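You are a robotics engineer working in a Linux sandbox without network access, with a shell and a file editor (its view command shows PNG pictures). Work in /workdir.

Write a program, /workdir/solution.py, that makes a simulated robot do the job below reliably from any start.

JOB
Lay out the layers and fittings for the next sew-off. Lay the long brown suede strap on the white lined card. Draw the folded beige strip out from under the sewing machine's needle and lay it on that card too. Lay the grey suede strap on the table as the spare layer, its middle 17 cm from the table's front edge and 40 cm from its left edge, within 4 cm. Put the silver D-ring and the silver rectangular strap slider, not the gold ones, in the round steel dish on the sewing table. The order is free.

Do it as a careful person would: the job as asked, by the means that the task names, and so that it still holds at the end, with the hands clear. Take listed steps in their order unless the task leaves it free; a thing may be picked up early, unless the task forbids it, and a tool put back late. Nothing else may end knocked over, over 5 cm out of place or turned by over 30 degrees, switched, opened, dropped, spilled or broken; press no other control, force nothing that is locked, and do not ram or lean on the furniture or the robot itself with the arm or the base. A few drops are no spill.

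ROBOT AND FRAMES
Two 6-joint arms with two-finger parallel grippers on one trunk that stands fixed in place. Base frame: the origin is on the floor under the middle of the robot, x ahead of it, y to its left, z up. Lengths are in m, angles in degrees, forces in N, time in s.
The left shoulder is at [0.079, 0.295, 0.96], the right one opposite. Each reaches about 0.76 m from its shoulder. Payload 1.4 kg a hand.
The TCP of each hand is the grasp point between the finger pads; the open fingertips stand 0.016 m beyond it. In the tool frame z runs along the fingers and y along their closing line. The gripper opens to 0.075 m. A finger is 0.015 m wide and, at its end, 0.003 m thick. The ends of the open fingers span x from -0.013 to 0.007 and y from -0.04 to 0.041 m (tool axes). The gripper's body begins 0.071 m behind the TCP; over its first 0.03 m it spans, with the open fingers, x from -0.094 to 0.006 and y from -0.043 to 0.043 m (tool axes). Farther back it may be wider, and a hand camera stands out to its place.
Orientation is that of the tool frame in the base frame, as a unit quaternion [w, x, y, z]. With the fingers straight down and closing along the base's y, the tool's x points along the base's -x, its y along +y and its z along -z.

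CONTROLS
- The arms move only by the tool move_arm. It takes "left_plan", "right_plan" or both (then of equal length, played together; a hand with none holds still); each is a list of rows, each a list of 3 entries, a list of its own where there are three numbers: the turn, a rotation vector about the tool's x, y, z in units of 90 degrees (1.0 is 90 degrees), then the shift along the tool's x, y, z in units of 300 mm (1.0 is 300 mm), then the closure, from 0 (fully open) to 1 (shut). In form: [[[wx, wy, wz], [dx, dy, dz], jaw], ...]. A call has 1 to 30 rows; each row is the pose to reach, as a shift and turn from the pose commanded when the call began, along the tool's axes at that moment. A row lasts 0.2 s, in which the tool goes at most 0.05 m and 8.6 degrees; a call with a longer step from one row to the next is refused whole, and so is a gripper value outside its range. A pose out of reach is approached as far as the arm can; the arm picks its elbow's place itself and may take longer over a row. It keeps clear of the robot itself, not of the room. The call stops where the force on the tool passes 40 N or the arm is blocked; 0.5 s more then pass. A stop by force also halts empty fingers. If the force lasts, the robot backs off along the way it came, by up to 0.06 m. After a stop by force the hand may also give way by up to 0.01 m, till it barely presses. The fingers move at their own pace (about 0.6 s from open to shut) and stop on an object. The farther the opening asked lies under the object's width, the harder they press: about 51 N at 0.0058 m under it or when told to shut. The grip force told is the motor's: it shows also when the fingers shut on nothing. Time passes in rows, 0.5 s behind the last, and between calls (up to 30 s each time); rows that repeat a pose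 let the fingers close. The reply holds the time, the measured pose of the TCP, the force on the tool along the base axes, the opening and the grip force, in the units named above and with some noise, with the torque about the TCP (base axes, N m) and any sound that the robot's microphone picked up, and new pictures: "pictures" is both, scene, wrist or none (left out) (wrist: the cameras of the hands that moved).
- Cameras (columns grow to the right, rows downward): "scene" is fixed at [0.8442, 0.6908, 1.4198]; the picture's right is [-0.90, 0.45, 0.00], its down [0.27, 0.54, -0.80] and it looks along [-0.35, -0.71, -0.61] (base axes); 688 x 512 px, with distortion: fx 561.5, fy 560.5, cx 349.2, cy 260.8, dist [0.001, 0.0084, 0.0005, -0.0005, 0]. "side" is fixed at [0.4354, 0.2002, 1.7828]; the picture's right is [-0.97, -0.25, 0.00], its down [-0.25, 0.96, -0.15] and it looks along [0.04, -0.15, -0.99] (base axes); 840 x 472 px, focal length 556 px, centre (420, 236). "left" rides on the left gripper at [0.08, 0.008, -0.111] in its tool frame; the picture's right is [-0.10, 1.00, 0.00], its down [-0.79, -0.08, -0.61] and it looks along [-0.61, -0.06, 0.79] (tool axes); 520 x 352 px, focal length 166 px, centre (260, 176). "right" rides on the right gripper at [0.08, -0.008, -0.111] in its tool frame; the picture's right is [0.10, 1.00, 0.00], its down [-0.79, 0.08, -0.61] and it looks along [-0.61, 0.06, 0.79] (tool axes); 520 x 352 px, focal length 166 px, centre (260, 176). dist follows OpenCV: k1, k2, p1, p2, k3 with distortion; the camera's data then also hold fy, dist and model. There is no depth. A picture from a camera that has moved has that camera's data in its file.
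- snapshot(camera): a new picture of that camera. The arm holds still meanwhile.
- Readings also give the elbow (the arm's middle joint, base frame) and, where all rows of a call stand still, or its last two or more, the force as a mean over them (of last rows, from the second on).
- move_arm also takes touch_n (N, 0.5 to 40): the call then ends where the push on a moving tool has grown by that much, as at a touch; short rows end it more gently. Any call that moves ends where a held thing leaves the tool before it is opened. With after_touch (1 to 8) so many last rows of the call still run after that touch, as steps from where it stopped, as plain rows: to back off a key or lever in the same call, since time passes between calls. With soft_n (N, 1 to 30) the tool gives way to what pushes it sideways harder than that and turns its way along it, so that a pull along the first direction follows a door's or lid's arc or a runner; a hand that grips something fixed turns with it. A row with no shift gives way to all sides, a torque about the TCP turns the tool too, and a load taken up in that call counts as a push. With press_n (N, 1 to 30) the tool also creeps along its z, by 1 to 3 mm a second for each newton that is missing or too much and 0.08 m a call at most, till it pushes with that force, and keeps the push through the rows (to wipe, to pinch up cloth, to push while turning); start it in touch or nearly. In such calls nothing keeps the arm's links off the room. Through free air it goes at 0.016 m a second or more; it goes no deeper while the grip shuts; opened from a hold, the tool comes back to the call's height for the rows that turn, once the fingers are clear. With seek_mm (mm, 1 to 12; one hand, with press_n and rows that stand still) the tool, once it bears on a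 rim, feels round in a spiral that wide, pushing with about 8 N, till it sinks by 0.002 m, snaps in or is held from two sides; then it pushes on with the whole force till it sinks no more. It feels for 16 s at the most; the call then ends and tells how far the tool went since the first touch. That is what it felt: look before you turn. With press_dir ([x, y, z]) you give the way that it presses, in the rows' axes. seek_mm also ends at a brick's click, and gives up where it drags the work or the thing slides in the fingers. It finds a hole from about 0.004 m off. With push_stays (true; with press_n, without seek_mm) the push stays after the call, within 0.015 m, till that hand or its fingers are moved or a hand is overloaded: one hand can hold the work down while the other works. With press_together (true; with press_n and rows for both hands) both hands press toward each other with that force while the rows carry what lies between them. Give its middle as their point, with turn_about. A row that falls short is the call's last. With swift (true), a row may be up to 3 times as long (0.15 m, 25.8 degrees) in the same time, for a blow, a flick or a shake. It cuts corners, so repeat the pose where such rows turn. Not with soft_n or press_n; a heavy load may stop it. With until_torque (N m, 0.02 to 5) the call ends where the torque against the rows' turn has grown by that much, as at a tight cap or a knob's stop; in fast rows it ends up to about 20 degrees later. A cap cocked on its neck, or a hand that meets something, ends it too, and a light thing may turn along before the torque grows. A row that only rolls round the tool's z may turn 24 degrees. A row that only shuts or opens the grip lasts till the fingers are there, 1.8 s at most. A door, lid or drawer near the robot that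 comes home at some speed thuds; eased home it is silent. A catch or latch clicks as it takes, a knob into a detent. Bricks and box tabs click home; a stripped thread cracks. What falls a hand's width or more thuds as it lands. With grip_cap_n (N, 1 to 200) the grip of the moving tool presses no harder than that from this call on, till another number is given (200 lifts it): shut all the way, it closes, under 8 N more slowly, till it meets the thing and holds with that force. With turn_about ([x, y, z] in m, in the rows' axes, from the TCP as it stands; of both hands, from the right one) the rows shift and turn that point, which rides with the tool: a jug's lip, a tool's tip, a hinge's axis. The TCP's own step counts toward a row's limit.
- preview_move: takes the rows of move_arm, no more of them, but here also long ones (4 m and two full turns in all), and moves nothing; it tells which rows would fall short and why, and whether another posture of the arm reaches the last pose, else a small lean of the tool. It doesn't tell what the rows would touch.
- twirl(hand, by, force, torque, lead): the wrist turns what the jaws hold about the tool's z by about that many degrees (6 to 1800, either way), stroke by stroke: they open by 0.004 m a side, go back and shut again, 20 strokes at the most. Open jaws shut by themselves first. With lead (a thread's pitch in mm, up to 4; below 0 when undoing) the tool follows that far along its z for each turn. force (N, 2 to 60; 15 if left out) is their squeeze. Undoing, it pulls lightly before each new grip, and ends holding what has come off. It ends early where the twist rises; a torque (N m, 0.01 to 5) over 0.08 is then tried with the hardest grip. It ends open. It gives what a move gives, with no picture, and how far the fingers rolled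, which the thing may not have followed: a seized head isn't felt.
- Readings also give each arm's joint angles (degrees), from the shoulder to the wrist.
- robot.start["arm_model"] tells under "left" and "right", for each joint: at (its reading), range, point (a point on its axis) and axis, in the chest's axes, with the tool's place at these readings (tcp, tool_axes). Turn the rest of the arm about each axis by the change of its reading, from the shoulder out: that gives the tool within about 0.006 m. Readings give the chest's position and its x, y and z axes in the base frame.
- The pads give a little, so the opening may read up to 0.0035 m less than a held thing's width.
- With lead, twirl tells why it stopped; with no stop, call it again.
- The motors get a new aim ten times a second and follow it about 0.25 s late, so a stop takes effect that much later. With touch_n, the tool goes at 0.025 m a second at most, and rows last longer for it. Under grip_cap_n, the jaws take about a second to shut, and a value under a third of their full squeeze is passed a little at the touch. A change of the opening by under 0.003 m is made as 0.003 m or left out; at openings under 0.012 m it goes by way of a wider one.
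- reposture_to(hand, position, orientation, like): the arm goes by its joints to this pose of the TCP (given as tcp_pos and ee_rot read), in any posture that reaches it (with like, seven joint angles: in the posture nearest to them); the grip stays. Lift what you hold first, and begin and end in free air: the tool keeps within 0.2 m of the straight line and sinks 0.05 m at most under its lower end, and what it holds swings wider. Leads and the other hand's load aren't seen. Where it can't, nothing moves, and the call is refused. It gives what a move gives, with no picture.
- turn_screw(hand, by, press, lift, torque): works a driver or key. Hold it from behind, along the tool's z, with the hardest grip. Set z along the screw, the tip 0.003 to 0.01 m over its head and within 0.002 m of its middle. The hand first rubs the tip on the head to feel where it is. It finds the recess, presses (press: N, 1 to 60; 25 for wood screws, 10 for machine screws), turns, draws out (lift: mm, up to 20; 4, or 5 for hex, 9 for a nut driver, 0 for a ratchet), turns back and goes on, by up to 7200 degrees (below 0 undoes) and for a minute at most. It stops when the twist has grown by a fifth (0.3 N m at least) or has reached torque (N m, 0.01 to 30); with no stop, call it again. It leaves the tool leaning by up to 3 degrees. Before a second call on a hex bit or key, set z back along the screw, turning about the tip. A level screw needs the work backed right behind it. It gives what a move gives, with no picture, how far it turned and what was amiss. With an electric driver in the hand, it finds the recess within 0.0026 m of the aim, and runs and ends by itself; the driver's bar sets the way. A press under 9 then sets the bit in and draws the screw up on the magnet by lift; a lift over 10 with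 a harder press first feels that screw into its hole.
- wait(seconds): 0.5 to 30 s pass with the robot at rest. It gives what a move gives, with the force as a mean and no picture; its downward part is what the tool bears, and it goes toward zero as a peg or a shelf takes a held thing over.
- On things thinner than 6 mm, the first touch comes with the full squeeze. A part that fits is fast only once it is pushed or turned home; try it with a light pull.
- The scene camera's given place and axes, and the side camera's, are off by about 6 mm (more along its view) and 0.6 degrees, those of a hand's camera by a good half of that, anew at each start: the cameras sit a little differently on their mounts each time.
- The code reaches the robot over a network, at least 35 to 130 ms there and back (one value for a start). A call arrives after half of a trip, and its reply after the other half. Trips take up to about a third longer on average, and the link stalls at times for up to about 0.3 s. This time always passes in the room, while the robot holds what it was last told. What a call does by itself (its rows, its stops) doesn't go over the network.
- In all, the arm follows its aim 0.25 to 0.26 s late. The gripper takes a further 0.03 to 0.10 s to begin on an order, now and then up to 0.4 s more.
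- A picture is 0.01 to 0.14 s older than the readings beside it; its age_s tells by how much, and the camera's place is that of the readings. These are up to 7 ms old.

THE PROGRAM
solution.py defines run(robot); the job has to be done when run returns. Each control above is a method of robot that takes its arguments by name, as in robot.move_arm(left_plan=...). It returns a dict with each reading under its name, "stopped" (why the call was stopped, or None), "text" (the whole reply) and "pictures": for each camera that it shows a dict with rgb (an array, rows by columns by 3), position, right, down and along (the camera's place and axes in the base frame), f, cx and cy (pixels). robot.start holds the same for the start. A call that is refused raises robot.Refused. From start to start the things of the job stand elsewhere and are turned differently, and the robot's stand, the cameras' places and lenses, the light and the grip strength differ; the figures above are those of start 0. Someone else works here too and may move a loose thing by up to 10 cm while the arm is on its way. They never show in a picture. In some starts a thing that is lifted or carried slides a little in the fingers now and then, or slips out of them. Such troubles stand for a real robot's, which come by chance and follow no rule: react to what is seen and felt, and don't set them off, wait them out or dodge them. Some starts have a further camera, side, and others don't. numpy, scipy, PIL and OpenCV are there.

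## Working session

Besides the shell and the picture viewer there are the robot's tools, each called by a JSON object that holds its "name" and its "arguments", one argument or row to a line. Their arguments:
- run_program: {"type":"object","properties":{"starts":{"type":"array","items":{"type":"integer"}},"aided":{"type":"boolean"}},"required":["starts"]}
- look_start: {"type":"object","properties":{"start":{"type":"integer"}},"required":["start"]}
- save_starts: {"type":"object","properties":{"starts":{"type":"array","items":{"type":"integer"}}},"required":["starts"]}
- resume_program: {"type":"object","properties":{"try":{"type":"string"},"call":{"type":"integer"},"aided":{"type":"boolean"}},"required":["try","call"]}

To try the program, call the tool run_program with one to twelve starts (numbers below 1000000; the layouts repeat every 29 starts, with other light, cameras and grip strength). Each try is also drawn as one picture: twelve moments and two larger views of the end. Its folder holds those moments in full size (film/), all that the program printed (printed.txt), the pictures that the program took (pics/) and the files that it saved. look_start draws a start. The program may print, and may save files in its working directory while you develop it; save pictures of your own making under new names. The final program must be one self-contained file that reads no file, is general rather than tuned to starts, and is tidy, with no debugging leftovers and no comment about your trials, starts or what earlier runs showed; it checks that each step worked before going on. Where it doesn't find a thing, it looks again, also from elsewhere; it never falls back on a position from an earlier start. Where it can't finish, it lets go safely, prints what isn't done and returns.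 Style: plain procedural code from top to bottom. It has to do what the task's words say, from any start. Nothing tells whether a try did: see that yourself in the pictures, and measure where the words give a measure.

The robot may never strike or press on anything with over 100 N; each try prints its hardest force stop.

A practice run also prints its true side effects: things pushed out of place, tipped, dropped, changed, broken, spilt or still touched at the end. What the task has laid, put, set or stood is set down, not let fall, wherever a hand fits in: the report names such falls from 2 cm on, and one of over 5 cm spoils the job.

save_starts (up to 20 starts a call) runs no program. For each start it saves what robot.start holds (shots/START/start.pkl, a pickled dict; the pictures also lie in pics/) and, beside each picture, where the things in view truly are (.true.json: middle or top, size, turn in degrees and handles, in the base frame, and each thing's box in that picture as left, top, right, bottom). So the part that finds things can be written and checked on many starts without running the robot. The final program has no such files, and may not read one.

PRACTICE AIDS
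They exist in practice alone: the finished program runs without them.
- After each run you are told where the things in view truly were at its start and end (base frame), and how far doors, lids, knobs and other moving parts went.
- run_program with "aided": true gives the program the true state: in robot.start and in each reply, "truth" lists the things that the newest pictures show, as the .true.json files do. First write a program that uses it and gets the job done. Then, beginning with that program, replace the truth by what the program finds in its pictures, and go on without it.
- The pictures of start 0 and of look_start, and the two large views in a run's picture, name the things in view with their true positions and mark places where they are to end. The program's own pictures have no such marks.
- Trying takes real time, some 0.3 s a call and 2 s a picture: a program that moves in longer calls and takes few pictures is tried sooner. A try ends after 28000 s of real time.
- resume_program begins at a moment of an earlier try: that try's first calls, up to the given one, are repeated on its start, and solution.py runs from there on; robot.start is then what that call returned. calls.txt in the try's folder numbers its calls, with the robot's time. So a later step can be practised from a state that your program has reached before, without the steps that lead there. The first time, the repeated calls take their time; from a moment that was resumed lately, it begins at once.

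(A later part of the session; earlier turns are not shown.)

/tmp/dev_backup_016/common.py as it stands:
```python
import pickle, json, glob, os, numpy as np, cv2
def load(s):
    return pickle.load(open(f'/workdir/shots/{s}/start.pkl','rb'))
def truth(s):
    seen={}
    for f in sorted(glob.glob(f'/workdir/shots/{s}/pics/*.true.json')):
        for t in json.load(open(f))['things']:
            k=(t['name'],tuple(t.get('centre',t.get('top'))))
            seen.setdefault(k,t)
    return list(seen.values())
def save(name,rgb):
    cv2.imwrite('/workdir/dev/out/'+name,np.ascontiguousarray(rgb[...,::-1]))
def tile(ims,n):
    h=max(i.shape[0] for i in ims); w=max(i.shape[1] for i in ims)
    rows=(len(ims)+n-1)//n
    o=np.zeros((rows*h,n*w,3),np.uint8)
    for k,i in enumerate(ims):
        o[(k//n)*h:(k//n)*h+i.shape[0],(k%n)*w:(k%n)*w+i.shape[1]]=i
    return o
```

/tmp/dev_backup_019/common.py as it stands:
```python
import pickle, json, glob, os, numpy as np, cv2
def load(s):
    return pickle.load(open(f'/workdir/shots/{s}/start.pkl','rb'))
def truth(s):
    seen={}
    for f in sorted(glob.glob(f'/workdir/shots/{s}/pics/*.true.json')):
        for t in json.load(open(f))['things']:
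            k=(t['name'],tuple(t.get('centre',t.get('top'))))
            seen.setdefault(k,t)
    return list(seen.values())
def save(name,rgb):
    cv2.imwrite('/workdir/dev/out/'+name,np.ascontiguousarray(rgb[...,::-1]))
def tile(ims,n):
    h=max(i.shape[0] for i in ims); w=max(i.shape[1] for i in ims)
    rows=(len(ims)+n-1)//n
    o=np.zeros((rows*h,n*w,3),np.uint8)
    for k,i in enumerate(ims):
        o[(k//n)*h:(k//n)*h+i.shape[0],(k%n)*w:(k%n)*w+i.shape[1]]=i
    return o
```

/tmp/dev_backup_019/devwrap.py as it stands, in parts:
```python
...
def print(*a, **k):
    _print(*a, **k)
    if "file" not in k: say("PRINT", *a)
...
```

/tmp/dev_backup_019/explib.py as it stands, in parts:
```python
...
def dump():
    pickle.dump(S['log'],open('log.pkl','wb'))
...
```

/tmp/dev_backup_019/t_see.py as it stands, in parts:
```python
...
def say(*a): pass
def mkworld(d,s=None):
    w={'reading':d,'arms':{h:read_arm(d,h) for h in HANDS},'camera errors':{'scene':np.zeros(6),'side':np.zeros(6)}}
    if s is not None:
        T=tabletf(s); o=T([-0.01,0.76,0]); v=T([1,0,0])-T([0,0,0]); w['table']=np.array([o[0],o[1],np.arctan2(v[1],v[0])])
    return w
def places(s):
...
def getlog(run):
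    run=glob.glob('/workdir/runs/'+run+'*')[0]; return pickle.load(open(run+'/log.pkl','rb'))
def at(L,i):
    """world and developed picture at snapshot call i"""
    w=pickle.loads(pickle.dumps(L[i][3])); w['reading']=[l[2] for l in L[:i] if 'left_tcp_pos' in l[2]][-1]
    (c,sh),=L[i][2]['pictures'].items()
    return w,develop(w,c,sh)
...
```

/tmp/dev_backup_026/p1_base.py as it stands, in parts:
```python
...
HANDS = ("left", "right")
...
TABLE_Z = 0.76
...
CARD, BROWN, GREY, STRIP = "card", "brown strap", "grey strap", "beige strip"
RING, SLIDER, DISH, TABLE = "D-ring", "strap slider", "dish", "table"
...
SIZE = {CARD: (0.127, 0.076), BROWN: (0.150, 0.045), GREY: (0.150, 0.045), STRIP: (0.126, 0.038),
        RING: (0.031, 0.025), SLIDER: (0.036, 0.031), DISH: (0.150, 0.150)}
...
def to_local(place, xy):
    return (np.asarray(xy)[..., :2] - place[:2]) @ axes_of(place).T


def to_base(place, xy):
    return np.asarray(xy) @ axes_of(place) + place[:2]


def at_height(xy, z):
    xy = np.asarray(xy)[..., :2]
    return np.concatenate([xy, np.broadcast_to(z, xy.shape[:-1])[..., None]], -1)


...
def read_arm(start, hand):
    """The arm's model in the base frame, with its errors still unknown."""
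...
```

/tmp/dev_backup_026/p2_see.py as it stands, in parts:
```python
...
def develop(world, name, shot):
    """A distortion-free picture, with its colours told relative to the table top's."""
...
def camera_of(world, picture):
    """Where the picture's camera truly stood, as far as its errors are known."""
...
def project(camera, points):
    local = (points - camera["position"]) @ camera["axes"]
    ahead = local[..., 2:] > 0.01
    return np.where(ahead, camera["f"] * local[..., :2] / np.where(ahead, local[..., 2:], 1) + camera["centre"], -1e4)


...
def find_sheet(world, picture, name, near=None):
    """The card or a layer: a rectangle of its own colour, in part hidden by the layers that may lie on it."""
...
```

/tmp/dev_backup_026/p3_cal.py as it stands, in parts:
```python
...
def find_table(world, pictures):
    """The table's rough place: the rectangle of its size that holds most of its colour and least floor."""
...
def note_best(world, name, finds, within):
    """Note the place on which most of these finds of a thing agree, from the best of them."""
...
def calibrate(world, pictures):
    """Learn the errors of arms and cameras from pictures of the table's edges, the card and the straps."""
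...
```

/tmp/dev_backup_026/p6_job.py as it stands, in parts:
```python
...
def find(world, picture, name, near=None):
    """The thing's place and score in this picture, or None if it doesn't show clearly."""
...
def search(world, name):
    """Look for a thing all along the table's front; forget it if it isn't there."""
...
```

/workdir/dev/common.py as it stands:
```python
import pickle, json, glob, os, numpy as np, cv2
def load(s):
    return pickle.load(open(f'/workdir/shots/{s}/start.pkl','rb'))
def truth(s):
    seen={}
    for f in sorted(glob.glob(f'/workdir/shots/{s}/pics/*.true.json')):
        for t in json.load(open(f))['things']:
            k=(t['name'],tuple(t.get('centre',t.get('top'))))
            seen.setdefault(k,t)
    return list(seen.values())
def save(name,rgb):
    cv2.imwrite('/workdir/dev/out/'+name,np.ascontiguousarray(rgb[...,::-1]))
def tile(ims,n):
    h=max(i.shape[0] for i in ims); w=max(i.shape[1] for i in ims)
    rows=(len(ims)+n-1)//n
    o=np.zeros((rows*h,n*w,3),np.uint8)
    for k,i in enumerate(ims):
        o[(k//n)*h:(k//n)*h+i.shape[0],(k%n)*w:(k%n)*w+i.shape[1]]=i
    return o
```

```bash
cd /workdir/dev && cat p3_cal.py; grep -v "  find" ../runs/027_start187/say.txt | cut -c1-200 | sed -n '/grey strap$/,$p'; grep "  find" ../runs/027_start187/say.txt | tail -25
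```

```text
# ---------------------------------------------------------------- the table, and the errors of arms and cameras

def find_table(world, pictures):
    """The table's rough place: the rectangle of its size that holds most of its colour and least floor."""
    step, best = 0.01, (-np.inf, None)
    cells = tuple(int(side / step) for side in TABLE_SIZE)
    for yaw in np.arange(-80, 81, 2.5) * DEG:
        evidence = 0
        for picture in pictures:
            view = top_view(world, picture, np.array([0, 0, yaw]), (-0.1, -1.5), (1.6, 1.5), step, TABLE_Z)
            sharpness = np.minimum(1, 0.003 / pixel_size(view["camera"], view["points"]))
            floor = (view["colours"][..., 0] < -0.3) & (view["colours"][..., 1] > 0.1)
            evidence = evidence + (is_bare(view["colours"]) - 0.6 * floor - 0.02) * view["seen"] * sharpness
        sums = cv2.boxFilter(evidence, -1, cells, anchor=(0, cells[1] - 1), normalize=False, borderType=cv2.BORDER_CONSTANT)
        cell = np.unravel_index(sums[:, :80].argmax(), sums[:, :80].shape)
        if sums[cell] > best[0]:
            best = sums[cell], np.append(view["points"][cell][:2], yaw)
    return best[1]


def outline(name):
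    """Spots along a sheet's edges, or the table's front and left edge, and the inward normals there."""
    if name == TABLE:
        corners, spacing = np.array([[0.6, 0], [0, 0], [0, -1.2]]), 0.025
    else:
        corners, spacing = np.array(SIZE[name]) / 2 * [[1, 1], [-1, 1], [-1, -1], [1, -1], [1, 1]], 0.008
    spots, normals = [], []
    for start, end in zip(corners, corners[1:]):
        length = np.linalg.norm(end - start)
        along = (end - start) / length
        for distance in np.arange(0.8 * spacing, length - spacing / 2, spacing):
            spots.append(start + distance * along)
            normals.append([-along[1], along[0]])
    return np.array(spots), np.array(normals)


def sight_edges(world, picture, name, place, search):
    """The pixels at which a thing's edges show, within so many pixels of where they are expected."""
    camera, (spots, normals) = camera_of(world, picture), outline(name)
    pixels, inner, beside = (project(camera, at_height(to_base(place, spots + nudge), TABLE_Z + TOP[name]))
                             for nudge in (0, 0.001 * normals, 0.001 * normals[:, ::-1]))
    across = (beside - pixels)[:, ::-1] * [1, -1]
    across *= (np.sign((across * (inner - pixels)).sum(1)) / (np.linalg.norm(across, axis=1) + 1e-9))[:, None]
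    offsets = np.arange(-search - 2, search + 2.1, 0.5)
    colours, seen = sample_at(picture, pixels[:, None] + offsets[:, None] * across[:, None])
    wanted = COLOUR[name] * COLOUR_WEIGHT
    step = (colours[:, 8:] - colours[:, :-8]) * COLOUR_WEIGHT / np.linalg.norm(wanted)
    share = step @ wanted / np.linalg.norm(wanted)
    good = seen[:, 8:] & seen[:, :-8] & (share > 0.45) & (np.linalg.norm(step, axis=-1) < 1.2 * share)
    good &= is_bare(colours[:, 8:]) if name == TABLE else is_bare(colours[:, :-8]) & (share < 1.6)
    slope = (colours[:, 5:-3] - colours[:, 3:-5]) * COLOUR_WEIGHT @ wanted * good
    peak = np.clip(slope.argmax(1), 1, slope.shape[1] - 2)
    before, top, after = (slope[np.arange(len(peak)), peak + k] for k in (-1, 0, 1))
    offset = offsets[4 + peak] + np.clip(0.25 * (before - after) / np.minimum(before - 2 * top + after, -1e-9), -0.25, 0.25)
    found = (before > 0) & (top > 0) & (after > 0)
    return {"name": name, "spots": spots[found], "across": across[found], "pixels": (pixels + offset[:, None] * across)[found]}


def adjust(world, pictures, sightings, tolerance):
    """Fit the errors of arms and cameras, and the places of table and sheets, to the sighted edges."""
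    unknowns = [(world[name], np.array([1.0, 1.0, 3.0])) for name in (TABLE, CARD, BROWN, GREY) if name in world]
    free = 3 * len(unknowns)
    for arm in world["arms"].values():
        unknowns += [(arm["joint error"], np.full(6, 0.05)), (arm["shift"], np.full(3, 0.025))]
    unknowns += [(error, np.repeat([0.01, 0.008], 3)) for error in world["camera errors"].values()]
    spread = np.concatenate([scale for _, scale in unknowns])

    def misses(values):
        for (target, _), part in zip(unknowns, np.split(values, np.cumsum([len(scale) for _, scale in unknowns]))):
            target[:] = part
        parts = []
        for picture, edges in zip(pictures, sightings):
            camera = camera_of(world, picture)
            for edge in edges:
                points = at_height(to_base(world[edge["name"]], edge["spots"]), TABLE_Z + TOP[edge["name"]])
                parts.append(((project(camera, points) - edge["pixels"]) * edge["across"]).sum(1))
        return np.concatenate(parts)

    values = np.concatenate([target for target, _ in unknowns])
    prior = np.diag(1 / spread ** 2)
    for scale in tolerance * np.array([4, 2, 1, 1]):
        miss = misses(values)
        jacobian = np.array([misses(values + nudge) - miss for nudge in 1e-6 * np.eye(len(values))]) / 1e-6
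        weight = 0.15 / (1 + (miss / scale) ** 2)
        pull = prior[:, free:] @ values[free:]
        values = values - np.linalg.solve(jacobian * weight @ jacobian.T + prior, jacobian @ (weight * miss) + pull)
    misses(values)
    say("miss", np.median(np.abs(misses(values))).round(2)) if tolerance < 1 else 0


def measure_mount(arm, pictures):
    """How far the hand camera sits from its given place, from where the open fingertips show."""
    brightest = np.max([np.exp(picture["colours"][..., 0]) for picture in pictures], 0)
    camera = dict(pictures[0])
    rows, targets = [0.2 * np.eye(3)], [np.zeros(3)]
    for corner in TIP_CORNERS:
        low = project(camera, corner).astype(int) - 14
        window = cv2.resize(brightest[low[1]:low[1] + 29, low[0]:low[0] + 29], None, fx=4, fy=4, interpolation=cv2.INTER_CUBIC)
        _, labels = cv2.connectedComponents((window < 0.55 * np.median(window[:20])).astype(np.uint8))
        row, column = np.nonzero(labels == labels[-1, window[-1].argmin()])
        if row.min() > 4:
            pixel = low + (np.array([column[row < row.min() + 6].mean(), row.min()]) + 0.5) / 4 - 0.5
            ray = camera["axes"] @ np.append((pixel - camera["centre"]) / camera["f"], 1)
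            rows.append(np.eye(3) - np.outer(ray, ray) / (ray @ ray))
            targets.append(rows[-1] @ (corner - camera["position"]))
    arm["mount error"] = np.linalg.lstsq(np.vstack(rows), np.concatenate(targets), rcond=None)[0]


def note_best(world, name, finds, within):
    """Note the place on which most of these finds of a thing agree, from the best of them."""
    finds = [found for found in finds if found]

    def support(found):
        return found["score"] + sum(other["score"] - 0.4 for other in finds if np.linalg.norm(other["place"][:2] - found["place"][:2]) < within)

    if finds:
        world[name] = max(finds, key=support)["place"].copy()


def calibrate(world, pictures):
    """Learn the errors of arms and cameras from pictures of the table's edges, the card and the straps."""
    for hand in HANDS:
        measure_mount(world["arms"][hand], [picture for picture in pictures if picture["name"] == hand])
    found = [{name: find_sheet(world, picture, name) for name in (CARD, BROWN, GREY)} for picture in pictures]
    for name in (CARD, BROWN, GREY):
        note_best(world, name, [finds[name] for finds in found if finds[name]["score"] > LEAST_SCORE[name]], 0.05)
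    sightings = []
    for picture, finds in zip(pictures, found):
        sightings.append([sight_edges(world, picture, TABLE, world[TABLE], 22)])
        for name, find in finds.items():
            if find["score"] > 0.4 and np.linalg.norm(find["place"][:2] - world[name][:2]) < 0.09:
                place = np.append(find["place"][:2], world[name][2] + wrap(find["place"][2] - world[name][2], np.pi))
                sightings[-1].append(sight_edges(world, picture, name, place, 6))
    adjust(world, pictures, sightings, 3.0)
    for search in (7, 3):
        sightings = [[sight_edges(world, picture, name, world[name], search) for name in (TABLE, CARD, BROWN, GREY) if name in world]
                     for picture in pictures]
        adjust(world, pictures, sightings, search / 5)


186 ===== grey strap
186 pinch grey strap left cost inf tilt -25 offset -0.040
186 PRINT Mishap: no hand can get at the grey strap.
202 ===== grey strap
202 pinch grey strap left cost 0.0 tilt 10 offset 0.000
205 pinch grey strap left cost 0.0 tilt 10 offset 0.000
213 touch [-0.0015 -0.0004  0.0014] 1 0.007
214 gap 0.0065 11.2 [0.0058 0.0013 0.0032]
215 lay cost 0.0 tilt 10 heading 0
224 touch [ 0.001  -0.0007  0.0017] 1 0.011
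226 release 0.0065 [0.0013 0.0001 0.0091]
230 ===== final
236   in dish D-ring (array([ 0.497, -0.243,  2.982]), 0.79)
236   in dish strap slider (array([ 0.498, -0.287,  0.364]), 0.71)
237 PRINT All is laid out.
237 cpu 89 real 795
134   find side card (array([0.571, 0.068, 3.007]), 0.92)
137   find right card (array([0.571, 0.068, 3.007]), 0.4)
152   find scene beige strip (array([0.556, 0.057, 2.851]), 0.5)
152   find scene card (array([0.571, 0.068, 3.007]), 0.73)
155   find left brown strap (array([0.552, 0.265, 0.076]), 0.94)
165   find side card (array([0.571, 0.068, 3.007]), 0.67)
169   find left card (array([0.571, 0.068, 3.007]), 0.27)
170   find side card (array([0.571, 0.068, 3.007]), 0.24)
171   find scene card (array([0.571, 0.068, 3.007]), 0.15)
186   find scene brown strap (array([0.567, 0.088, 3.008]), 0.93)
186   find scene card (array([0.571, 0.068, 3.007]), 0.51)
188   find scene grey strap (array([ 0.889,  0.528, -0.16 ]), 0.0)
189   find side grey strap (array([ 0.619,  0.688, -0.003]), 0.14)
193   find left grey strap (array([ 0.877,  0.682, -0.003]), 0.19)
196   find left grey strap (array([ 0.877,  0.684, -0.003]), 0.21)
199   find left grey strap (array([ 0.805,  0.688, -0.003]), 0.16)
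202   find left grey strap (array([ 0.533,  0.454, -0.055]), 0.57)
205   find left grey strap (array([ 0.531,  0.456, -0.081]), 0.86)
230   find scene grey strap (array([ 0.55 ,  0.266, -0.003]), 0.6)
231   find scene beige strip (array([0.559, 0.051, 2.851]), 0.39)
231   find scene brown strap (array([0.569, 0.086, 3.008]), 0.92)
231   find scene card (array([0.571, 0.068, 3.007]), 0.5)
232   find scene grey strap (array([ 0.55 ,  0.266, -0.003]), 0.61)
236   find right dish (array([ 0.499, -0.267,  0.05 ]), 0.9)
236   find right dish (array([ 0.499, -0.267,  0.05 ]), 0.9)
```

```bash
cd /workdir/dev && cat > t_g.py <<'EOF'
from t_see import *
L=getlog('027_start187')
idx=[i for i,l in enumerate(L[:40]) if l[0]=='snapshot']
wl=L[[i for i,l in enumerate(L) if l[0]=='snapshot'][13]][3]
print({k:v for k,v in wl.items() if k in SIZE})
ims=[]
for i in idx[:12]:
    w,p=at(L,i)
    f=find_sheet(w,p,GREY); print(i,p['name'],f['place'].round(3),round(f['score'],2))
    if p['name']=='left':
        im=L[i][2]['pictures']['left']['rgb'].copy()
        c=project(camera_of(w,p),at_height(to_base(f['place'],np.array([[1,1],[1,-1],[-1,-1],[-1,1]])*np.array(SIZE[GREY])/2),TABLE_Z)).astype(np.int32)
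        cv2.polylines(im,[c],True,(255,0,0),1); ims.append(im)
L=getlog('027_start210')
for i in (221,228,234,260):
    w,p=at(L,i); f=find_sheet(w,p,GREY,w[GREY]); print(i,f)
    im=L[i][2]['pictures']['left']['rgb'].copy(); im[p['free']==0]//=2; im[p['free']==0,2]=120
    c=project(camera_of(w,p),at_height(to_base(f['place'],np.array([[1,1],[1,-1],[-1,-1],[-1,1]])*np.array(SIZE[GREY])/2),TABLE_Z)).astype(np.int32)
    cv2.polylines(im,[c],True,(255,0,0),1); ims.append(im)
save('a.png',tile(ims,3))
EOF
python3 t_g.py
```

```text
{'dish': array([ 0.49921159, -0.26709091,  0.0497041 ]), 'card': array([0.57091352, 0.06751146, 3.00654576]), 'brown strap': array([0.55206506, 0.26674957, 0.07251904]), 'grey strap': array([ 0.75332623,  0.68998699, -0.0054693 ]), 'D-ring': array([ 0.41871116, -0.07887646,  3.03421712]), 'strap slider': array([ 0.51457803, -0.12913124,  0.39004331])}
4 left [0.441 0.662 0.   ] 0.65
7 left [0.516 0.452 2.985] 0.41
10 left [0.483 0.668 3.011] 0.34
13 left [ 0.516 -0.298  1.466] 0.06
16 left [ 0.834 -0.619  0.131] 0.1
20 right [ 0.357 -0.613  1.571] 0.1
23 right [ 0.351 -0.1    1.623] 0.11
26 right [ 0.363 -0.427  1.623] 0.49
29 right [ 0.456  0.662 -0.026] 0.53
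32 right [0.777 0.653 0.   ] 0.71
34 scene [ 0.519  0.446 -0.105] 0.5
35 side [0.363 0.491 1.571] 0.53
221 {'place': array([0.16388511, 0.46793041, 0.78166794]), 'score': 0.35575664600098594}
228 {'place': array([0.16246563, 0.46652148, 0.78166794]), 'score': 0.3235396735650975}
234 {'place': array([0.12412914, 0.42565201, 0.83402782]), 'score': 0.4421017567316691}Traceback (most recent call last):
  File "/workdir/dev/t_g.py", line 16, in <module>
    w,p=at(L,i); f=find_sheet(w,p,GREY,w[GREY]); print(i,f)
                                       ~^^^^^^
KeyError: 'grey strap'
```

View /workdir/dev/out/a.png

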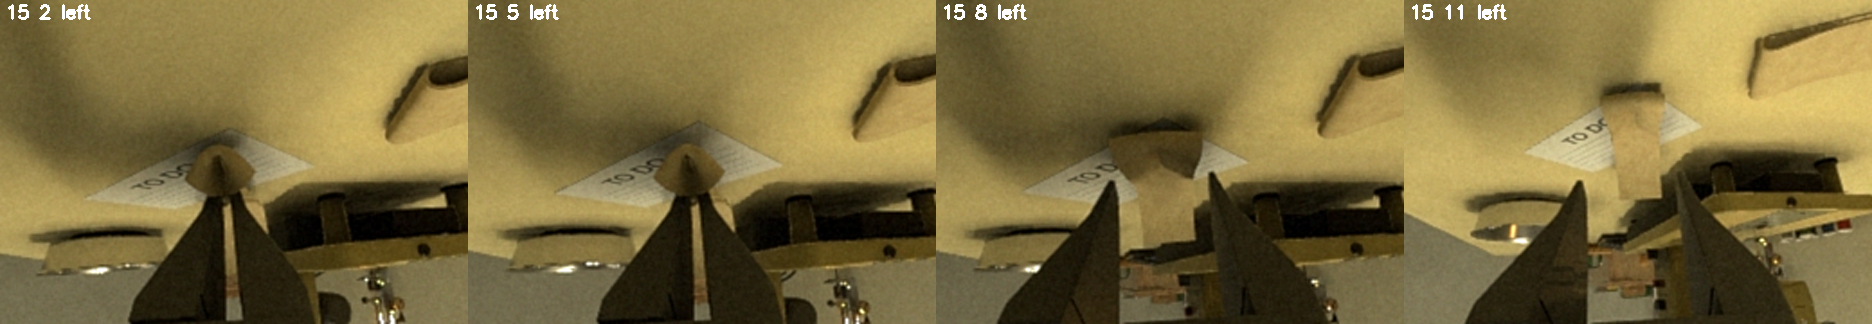

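```bash
cd /workdir/dev && ls *.py | tr '\n' ' '; sed -i 's/for i in (221,228,234,260):/for i in (221,228,234,267):/' t_g.py && python3 t_g.py >/dev/null
```

```text
calfit.py calfit2.py calls.py cj.py common.py devwrap.py e1.py e2.py ed.py edgefit.py endv.py explib.py feat.py fstat.py gaps.py geo.py jj.py kin.py mkfit.py ov.py p1_base.py p2_see.py p3_cal.py p4_move.py p5_plan.py p6_job.py perr.py pics.py rep.py resume.py score.py sv.py t_body.py t_cal.py t_col.py t_dish.py t_end.py t_end10.py t_end2.py t_end3.py t_end5.py t_end6.py t_end7.py t_end8.py t_end9.py t_far.py t_fit.py t_fit2.py t_fit3.py t_fit4.py t_g.py t_plan.py t_plan2.py t_reach.py t_reg.py t_see.py t_strip.py t_strip2.py t_strip3.py t_table.py t_vis.py tdstat.py tips.py truepose.py tv.py x1.py x2.py x3.py x4.py x5.py x5a.py x6.py x7.py zoom.py zz.py # Notes (dev)
```

View /workdir/dev/out/a.png

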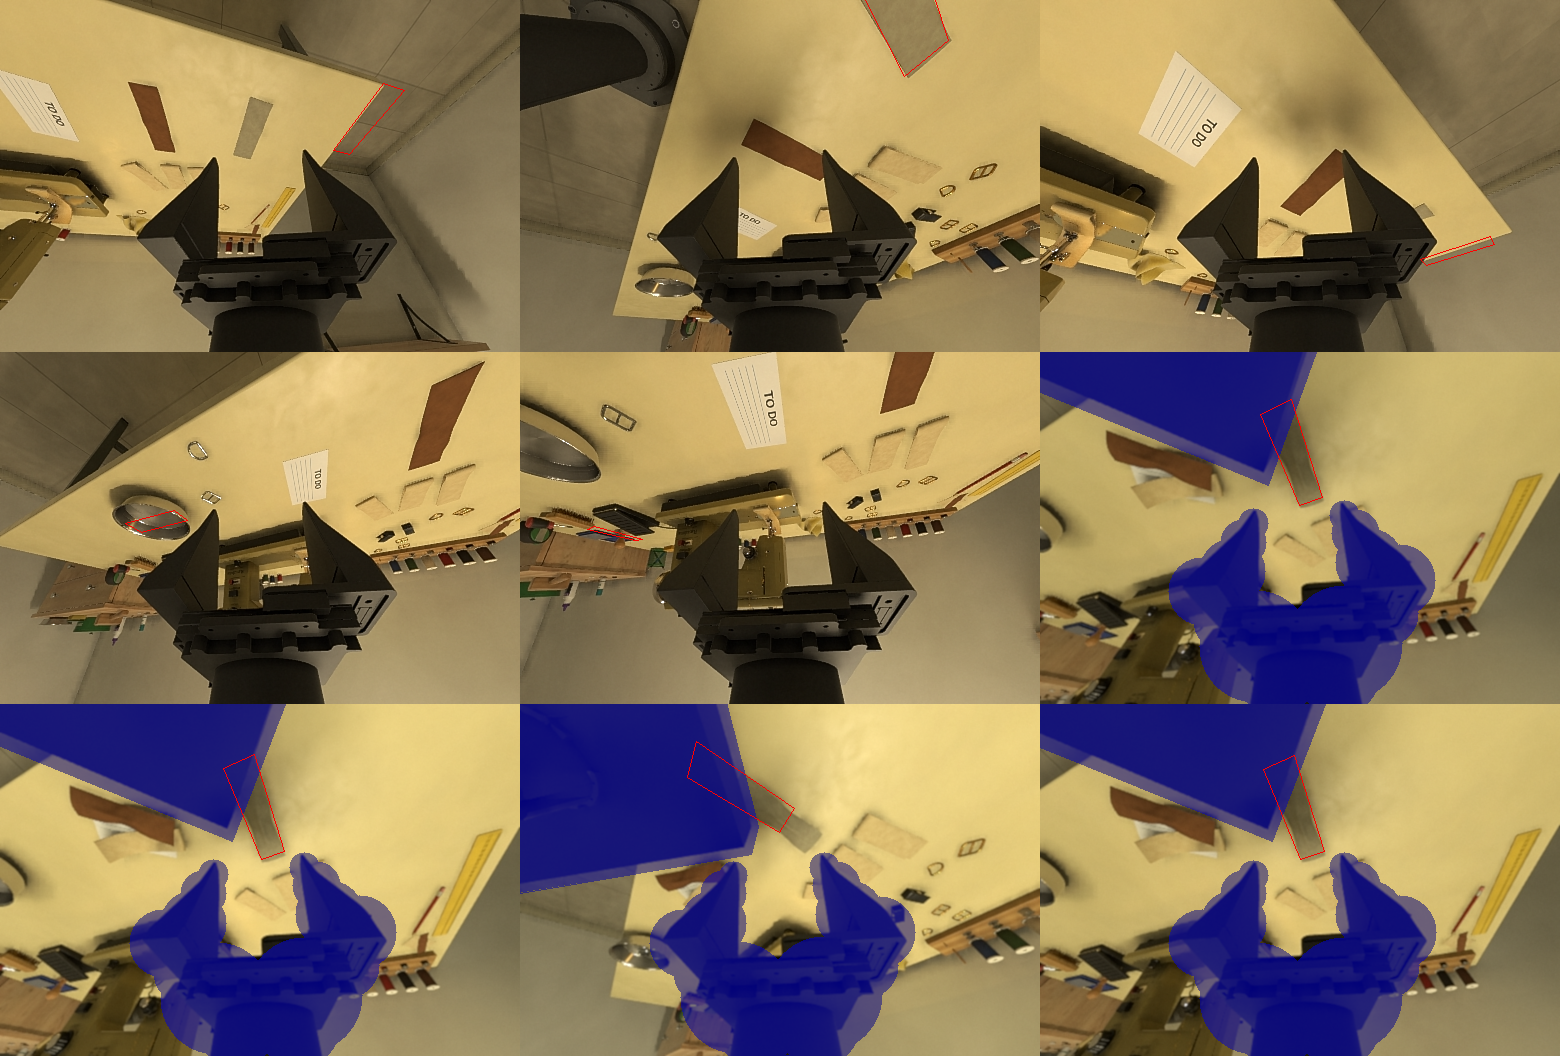

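```bash
cd /workdir/dev && cat t_cal.py; echo ------; cat sv.py; echo -----; cat rep.py; echo ----; cat ed.py; cat truepose.py | head -30
```

```text
from t_see import *
import re
np.set_printoptions(linewidth=200,suppress=True)
for run in sys.argv[1:]:
  s=int(re.search(r'start(\d+)',run).group(1)); L=pickle.load(open(run+'/log.pkl','rb')); d=L[0][2]; ws=[]
  for sel in (range(30),(0,1,2,5,8),(0,1,3,6,10)):
    w=mkworld(d); t0=time.time()
    for cams in (['scene'],['scene','left','right']):
        ps=[develop(w,c,d['pictures'][c]) for c in cams]; w[TABLE]=find_table(w,ps)
    n={'left':0,'right':0}
    for l in L[1:]:
        w['reading']=l[2]
        for h in HANDS:
            if h in l[2]['pictures']:
                n[h]+=1
                if n[h] in sel: ps.append(develop(w,h,l[2]['pictures'][h]))
    m=calibrate(w,ps); tr=places(s); tr[TABLE]=mkworld(d,s)['table']; ws.append(w)
    print(run,len(ps),'miss %.2f'%m,'t %.1f'%(time.time()-t0),*[(np.r_[(to_local(w[TABLE],w[n])-to_local(tr[TABLE],tr[n]))*1000,wrap(w[n][2]-tr[n][2],np.pi)/DEG]).round(1) for n in (CARD,BROWN,GREY)],((w[TABLE]-tr[TABLE])*[1000,1000,57]).round(1))
    for h in HANDS:
        a=w['arms'][h]; out=[]
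        for tip,R in (([0.45,0.1 if h=='left' else -0.1,0.76],hand_axes(0,0)),([0.70,0,0.83],hand_axes(0,65*DEG))):
            q,ok=inverse(ws[0]['arms'][h],np.array(tip),R); tcp,tool=forward(a,q)[:2]; p=tcp[0]+tool[0]@TIP
            out+=[(np.r_[to_local(w[TABLE],p)-to_local(ws[0][TABLE],tip),p[2]-tip[2]]*1000).round(1),(turn_vector(tool[0]@R.T)/DEG).round(1)]
        print('   ',h[0],(a['joint error']/DEG).round(1),(a['shift']*1000).round(),(a['mount error']*1000).round(1),*out)
------
import sys; sys.path.insert(0,'/workdir/dev')
from common import *
L=pickle.load(open(glob.glob('/workdir/runs/'+sys.argv[1]+'*')[0]+'/log.pkl','rb'))
ims=[]
for i,l in enumerate(L):
    if l[0]=='snapshot':
        (c,p),=l[2]['pictures'].items()
        if c=='scene':
            pos=np.array(p['position']); ax=np.column_stack([p['right'],p['down'],p['along']])
            t=[t for t in l[2].get('truth',[]) if t['name']=='folded suede strip']
            if not t: continue
            q=(np.array(t[0]['centre'])-pos)@ax; u=(q[:2]/q[2]*p['f']+[p['cx'],p['cy']]).astype(int)
            im=p['rgb'][max(0,u[1]-60):u[1]+60,max(0,u[0]-80):u[0]+80]
            im=cv2.resize(np.clip(im*1.3,0,255).astype(np.uint8),(400,300),interpolation=cv2.INTER_CUBIC)
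            cv2.putText(im,'%d'%i,(5,18),0,0.6,(255,255,255),2); ims.append(im)
save('a.png',tile(ims,3))
-----
# short report of a batch: python3 rep.py 011
import sys,glob,re
for run in sorted(glob.glob('/workdir/runs/'+sys.argv[1]+'*')):
    T=open(run+'/say.txt').read().replace('array','').replace('np.float64','')
    print('##',run[14:],re.findall(r'miss (\S+)',T),'touch z',[round(float(x.split()[2])*1000) for x in re.findall(r'touch \[(.*?)\]',T)],'rel',[round(float(x.split()[2])*1000) for x in re.findall(r'release \S+ \[(.*?)\]',T)],'gap',[round(float(x)*1000,1) for x in re.findall(r' gap (\S+)',T)])
    for l in T.split('\n'):
        if re.search('SHORT|STOP|Mishap|detour|Error|Not done',l): print('   ',re.sub(' +',' ',l)[:170])
----
import re
def sub(f,a,b):
    s=open(f).read(); assert s.count(a)==1,(f,a,s.count(a)); open(f,'w').write(s.replace(a,b))
def subfn(f,name,new):
    s=open(f).read(); m=re.search(r'^def %s\(.*?(?=^def |^# -----|\Z)'%name,s,re.S|re.M); assert m,name
    open(f,'w').write(s[:m.start()]+(new.strip('\n')+'\n\n\n' if new else '')+s[m.end():])
from common import *
from geo import *
from scipy.optimize import least_squares
from scipy.spatial.transform import Rotation as Rot
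def quatR(q): return Rot.from_quat([q[1],q[2],q[3],q[0]]).as_matrix()
def moved(c,x,about):
    R=Rot.from_rotvec(x[:3]).as_matrix(); d=dict(c)
    d['position']=about+R@(c['position']-about)+x[3:6]
    for k in ('right','down','along'): d[k]=R@c[k]
    return d
def pts(t):
    if t['name']=='suede strap' : return np.array(t['corners'])
    if t['name']=='job card':
        a=np.radians(t['yaw']);u=np.array([np.cos(a),np.sin(a),0])*.0635;v=np.array([-np.sin(a),np.cos(a),0])*.038
        return np.array(t['centre'])+np.array([u+v,u-v,-u-v,-u+v])
    if t['name'] in('D-ring','strap slider'): return np.array([t['centre']])
    if t['name']=='doubled suede offcut': return np.array(t['corners'])
def fit(c,things,about):
    H,W=c['rgb'].shape[:2]
    obs=[(pts(t),np.array(t['box'],float)) for t in things if pts(t) is not None and 'box' in t and t['box'][0]>1 and t['box'][1]>1 and t['box'][2]<W-2 and t['box'][3]<H-2]
    def res(x):
        d=moved(c,x,about); r=[]
        for P,b in obs:
            uv=np.nan_to_num(project(d,P))
            if len(P)==1: r+=list(uv[0]-(b[:2]+b[2:])/2)
            else: r+=list(np.r_[uv.min(0),uv.max(0)]-b)
        return np.r_[r,x[:3]/0.2,x[3:]/0.05]
    s=least_squares(res,np.zeros(6),loss='soft_l1')
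    return s.x,len(obs),np.median(np.abs(s.fun[:-6])) if obs else 0
if __name__=='__main__':
```

```bash
cd /workdir/dev && cat > t_survey.py <<'EOF'
# t_survey.py TAG [runs...] : replay the survey of logged runs, compare with the layout's truth
from t_see import *
import re, os, multiprocessing as mp
cv2.setNumThreads(1)
np.set_printoptions(linewidth=200,suppress=True)
def pack(run):
    f='/tmp/sv_%s.pkl'%os.path.basename(run)
    if not os.path.exists(f):
        L=pickle.load(open(run+'/log.pkl','rb')); T=open(run+'/say.txt').read()
        m=re.search(r'(\d+) miss ',T)
        if not m: return None
        items=[]; rd=L[0][2]
        for l in L[1:int(m.group(1))]:
            if 'left_tcp_pos' in l[2]: rd=l[2]
            if l[0]=='snapshot': items.append((rd,)+tuple(l[2]['pictures'].items())[0])
        pickle.dump((L[0][2],items),open(f,'wb'))
    return pickle.load(open(f,'rb'))
def one(run):
    s=int(re.search(r'start(\d+)',run).group(1))
    try: got=pack(run)
    except Exception as e: return None
    if not got: return None
    d,items=got; shots=d['pictures']
    w={'reading':d,'arms':{h:read_arm(d,h) for h in HANDS},'camera errors':{n:np.zeros(6) for n in shots if n not in HANDS}}
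    for names in (['scene'],shots,shots):
        ps=[develop(w,n,shots[n]) for n in names]; w[TABLE]=find_table(w,ps)
    note_best(w,DISH,[find(w,p,DISH) for p in ps if p['name'] not in HANDS],0.05)
    for rd,c,sh in items:
        w['reading']=rd; ps.append(develop(w,c,sh))
    tr=places(s%29); tr[TABLE]=mkworld(load(s%29),s%29)['table']; rough=w[TABLE].copy()
    g=[find_sheet(w,p,GREY) for p in ps]
    good=[f['score'] for f in g if np.linalg.norm(f['place'][:2]-tr[GREY][:2])<0.08]; bad=[f['score'] for f in g if np.linalg.norm(f['place'][:2]-tr[GREY][:2])>=0.08]
    calibrate(w,ps)
    e=lambda n:'%3d'%(np.linalg.norm(to_local(w[TABLE],w[n])-to_local(tr[TABLE],tr[n]))*1000) if n in w else ' --'
    return '%s L%-2d %s card %s brown %s grey %s | rough %s | good %s bad %s'%(os.path.basename(run).replace('start',''),s%29,'S' if 'side' in shots else '-',e(CARD),e(BROWN),e(GREY),(to_local(tr[TABLE],rough)*1000).round(),np.sort(good)[::-1][:3].round(2),np.sort(bad)[::-1][:2].round(2))
if __name__=='__main__':
    runs=sorted(r for p in sys.argv[2:] for r in glob.glob('/workdir/runs/'+p+'*'))
    with mp.Pool(2) as P, open('/tmp/survey_%s.txt'%sys.argv[1],'w') as f:
        for r in P.imap(one,runs):
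            if r: print(r,file=f,flush=True)
EOF
export OMP_NUM_THREADS=1 OPENBLAS_NUM_THREADS=1; time python3 t_survey.py old 019 023 025 027; cat /tmp/survey_old.txt
```

```text
019_147 L2  S card   5 brown   4 grey   3 | rough [-0.  0.] | good [0.86 0.85 0.81] bad [0.65 0.38]
019_149 L4  S card   4 brown   4 grey   3 | rough [-10. -10.] | good [0.91 0.9  0.82] bad [0.62 0.19]
019_152 L7  S card   4 brown   3 grey   4 | rough [10. -0.] | good [0.68 0.68 0.57] bad [0.53 0.25]
019_155 L10 S card   6 brown   6 grey   6 | rough [-0. 30.] | good [0.95 0.92 0.85] bad [0.7  0.37]
019_158 L13 S card   7 brown   5 grey   3 | rough [-10. -10.] | good [0.82 0.82 0.71] bad [0.65 0.61]
019_159 L14 S card   5 brown   5 grey   3 | rough [-46. -15.] | good [0.79 0.79 0.74] bad [0.91 0.87]
019_162 L17 S card   5 brown   4 grey   3 | rough [-0.  0.] | good [0.88 0.88 0.84] bad [0.43 0.31]
019_166 L21 S card   6 brown   6 grey   5 | rough [ -0. -10.] | good [0.86 0.81 0.8 ] bad [0.76 0.25]
019_171 L26 S card   6 brown   5 grey   5 | rough [-10.   0.] | good [0.87 0.87 0.86] bad [0.72 0.45]
019_173 L28 S card   8 brown   7 grey   6 | rough [ -0. -20.] | good [0.89 0.78 0.72] bad [0.51 0.28]
023_174 L0  S card   5 brown   4 grey   3 | rough [-0.  0.] | good [0.89 0.86 0.85] bad [0.6  0.49]
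023_178 L4  S card   5 brown   4 grey   2 | rough [-0.  0.] | good [0.74 0.73 0.48] bad [0.57 0.27]
023_180 L6  S card   4 brown   3 grey   3 | rough [ 8. 16.] | good [0.96 0.96 0.88] bad [0.96 0.91]
023_183 L9  S card   4 brown   3 grey   2 | rough [-10. -20.] | good [0.92 0.91 0.91] bad [0.61 0.53]
023_187 L13 S card   5 brown   4 grey 233 | rough [-10.   0.] | good [0.5  0.5  0.47] bad [0.71 0.63]
023_191 L17 S card   6 brown   5 grey   4 | rough [-20.   0.] | good [0.89 0.87 0.86] bad [0.77 0.65]
023_193 L19 S card   1 brown   1 grey   2 | rough [-0.  0.] | good [0.87 0.74 0.73] bad [0.69 0.62]
023_198 L24 S card   4 brown   3 grey   3 | rough [-0. 30.] | good [0.87 0.84 0.83] bad [0.91 0.73]
025_198 L24 S card   5 brown   4 grey   4 | rough [-0. 30.] | good [0.9  0.84 0.83] bad [0.91 0.7 ]
025_200 L26 S card   6 brown   5 grey   4 | rough [-10. -50.] | good [0.92 0.91 0.84] bad [0.67 0.47]
025_201 L27 S card   5 brown   5 grey   4 | rough [-0. 30.] | good [0.92 0.81 0.79] bad [0.67 0.66]
025_202 L28 S card   9 brown   9 grey   7 | rough [ -0. -10.] | good [0.83 0.79 0.79] bad [0.3  0.28]
025_203 L0  S card   4 brown   3 grey   3 | rough [-10.   0.] | good [0.95 0.9  0.88] bad [0.74 0.36]
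025_204 L1  S card   4 brown   4 grey   1 | rough [27.  5.] | good [0.89 0.8  0.78] bad [0.88 0.84]
025_205 L2  S card   5 brown   5 grey   4 | rough [-10.   0.] | good [0.89 0.81 0.81] bad [0.45 0.43]
025_206 L3  S card   5 brown   5 grey   4 | rough [ -0. -10.] | good [0.89 0.88 0.86] bad [0.25 0.23]
025_207 L4  S card   3 brown   3 grey   2 | rough [ -0. -10.] | good [0.84 0.83 0.8 ] bad [0.34 0.19]
025_208 L5  S card  10 brown   9 grey   6 | rough [-10. -10.] | good [0.94 0.94 0.85] bad [0.59 0.4 ]
027_187 L13 S card   5 brown   4 grey 322 | rough [-10.   0.] | good [0.5  0.5  0.47] bad [0.71 0.65]
027_204 L1  S card   4 brown   4 grey   1 | rough [27.  5.] | good [0.9  0.8  0.78] bad [0.86 0.84]
027_209 L6  S card   7 brown   6 grey   4 | rough [-0. 30.] | good [0.94 0.9  0.89] bad [0.3  0.18]
027_210 L7  S card   5 brown   4 grey   5 | rough [-0. -0.] | good [0.52 0.49] bad [0.56 0.44]
027_211 L8  S card   5 brown   5 grey   2 | rough [ -0. -10.] | good [0.92 0.89 0.89] bad [0.48 0.29]
027_212 L9  S card   3 brown   2 grey   2 | rough [-10. -20.] | good [0.88 0.87 0.78] bad [0.32 0.25]
027_215 L12 S card   3 brown   2 grey   0 | rough [ -0. -10.] | good [0.88 0.87 0.82] bad [0.34 0.31]
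027_220 L17 S card   6 brown   5 grey   3 | rough [-0.  0.] | good [0.85 0.84 0.73] bad [0.94 0.7 ]
real	6m45.108s
user	12m59.324s
sys	0m2.435s
```

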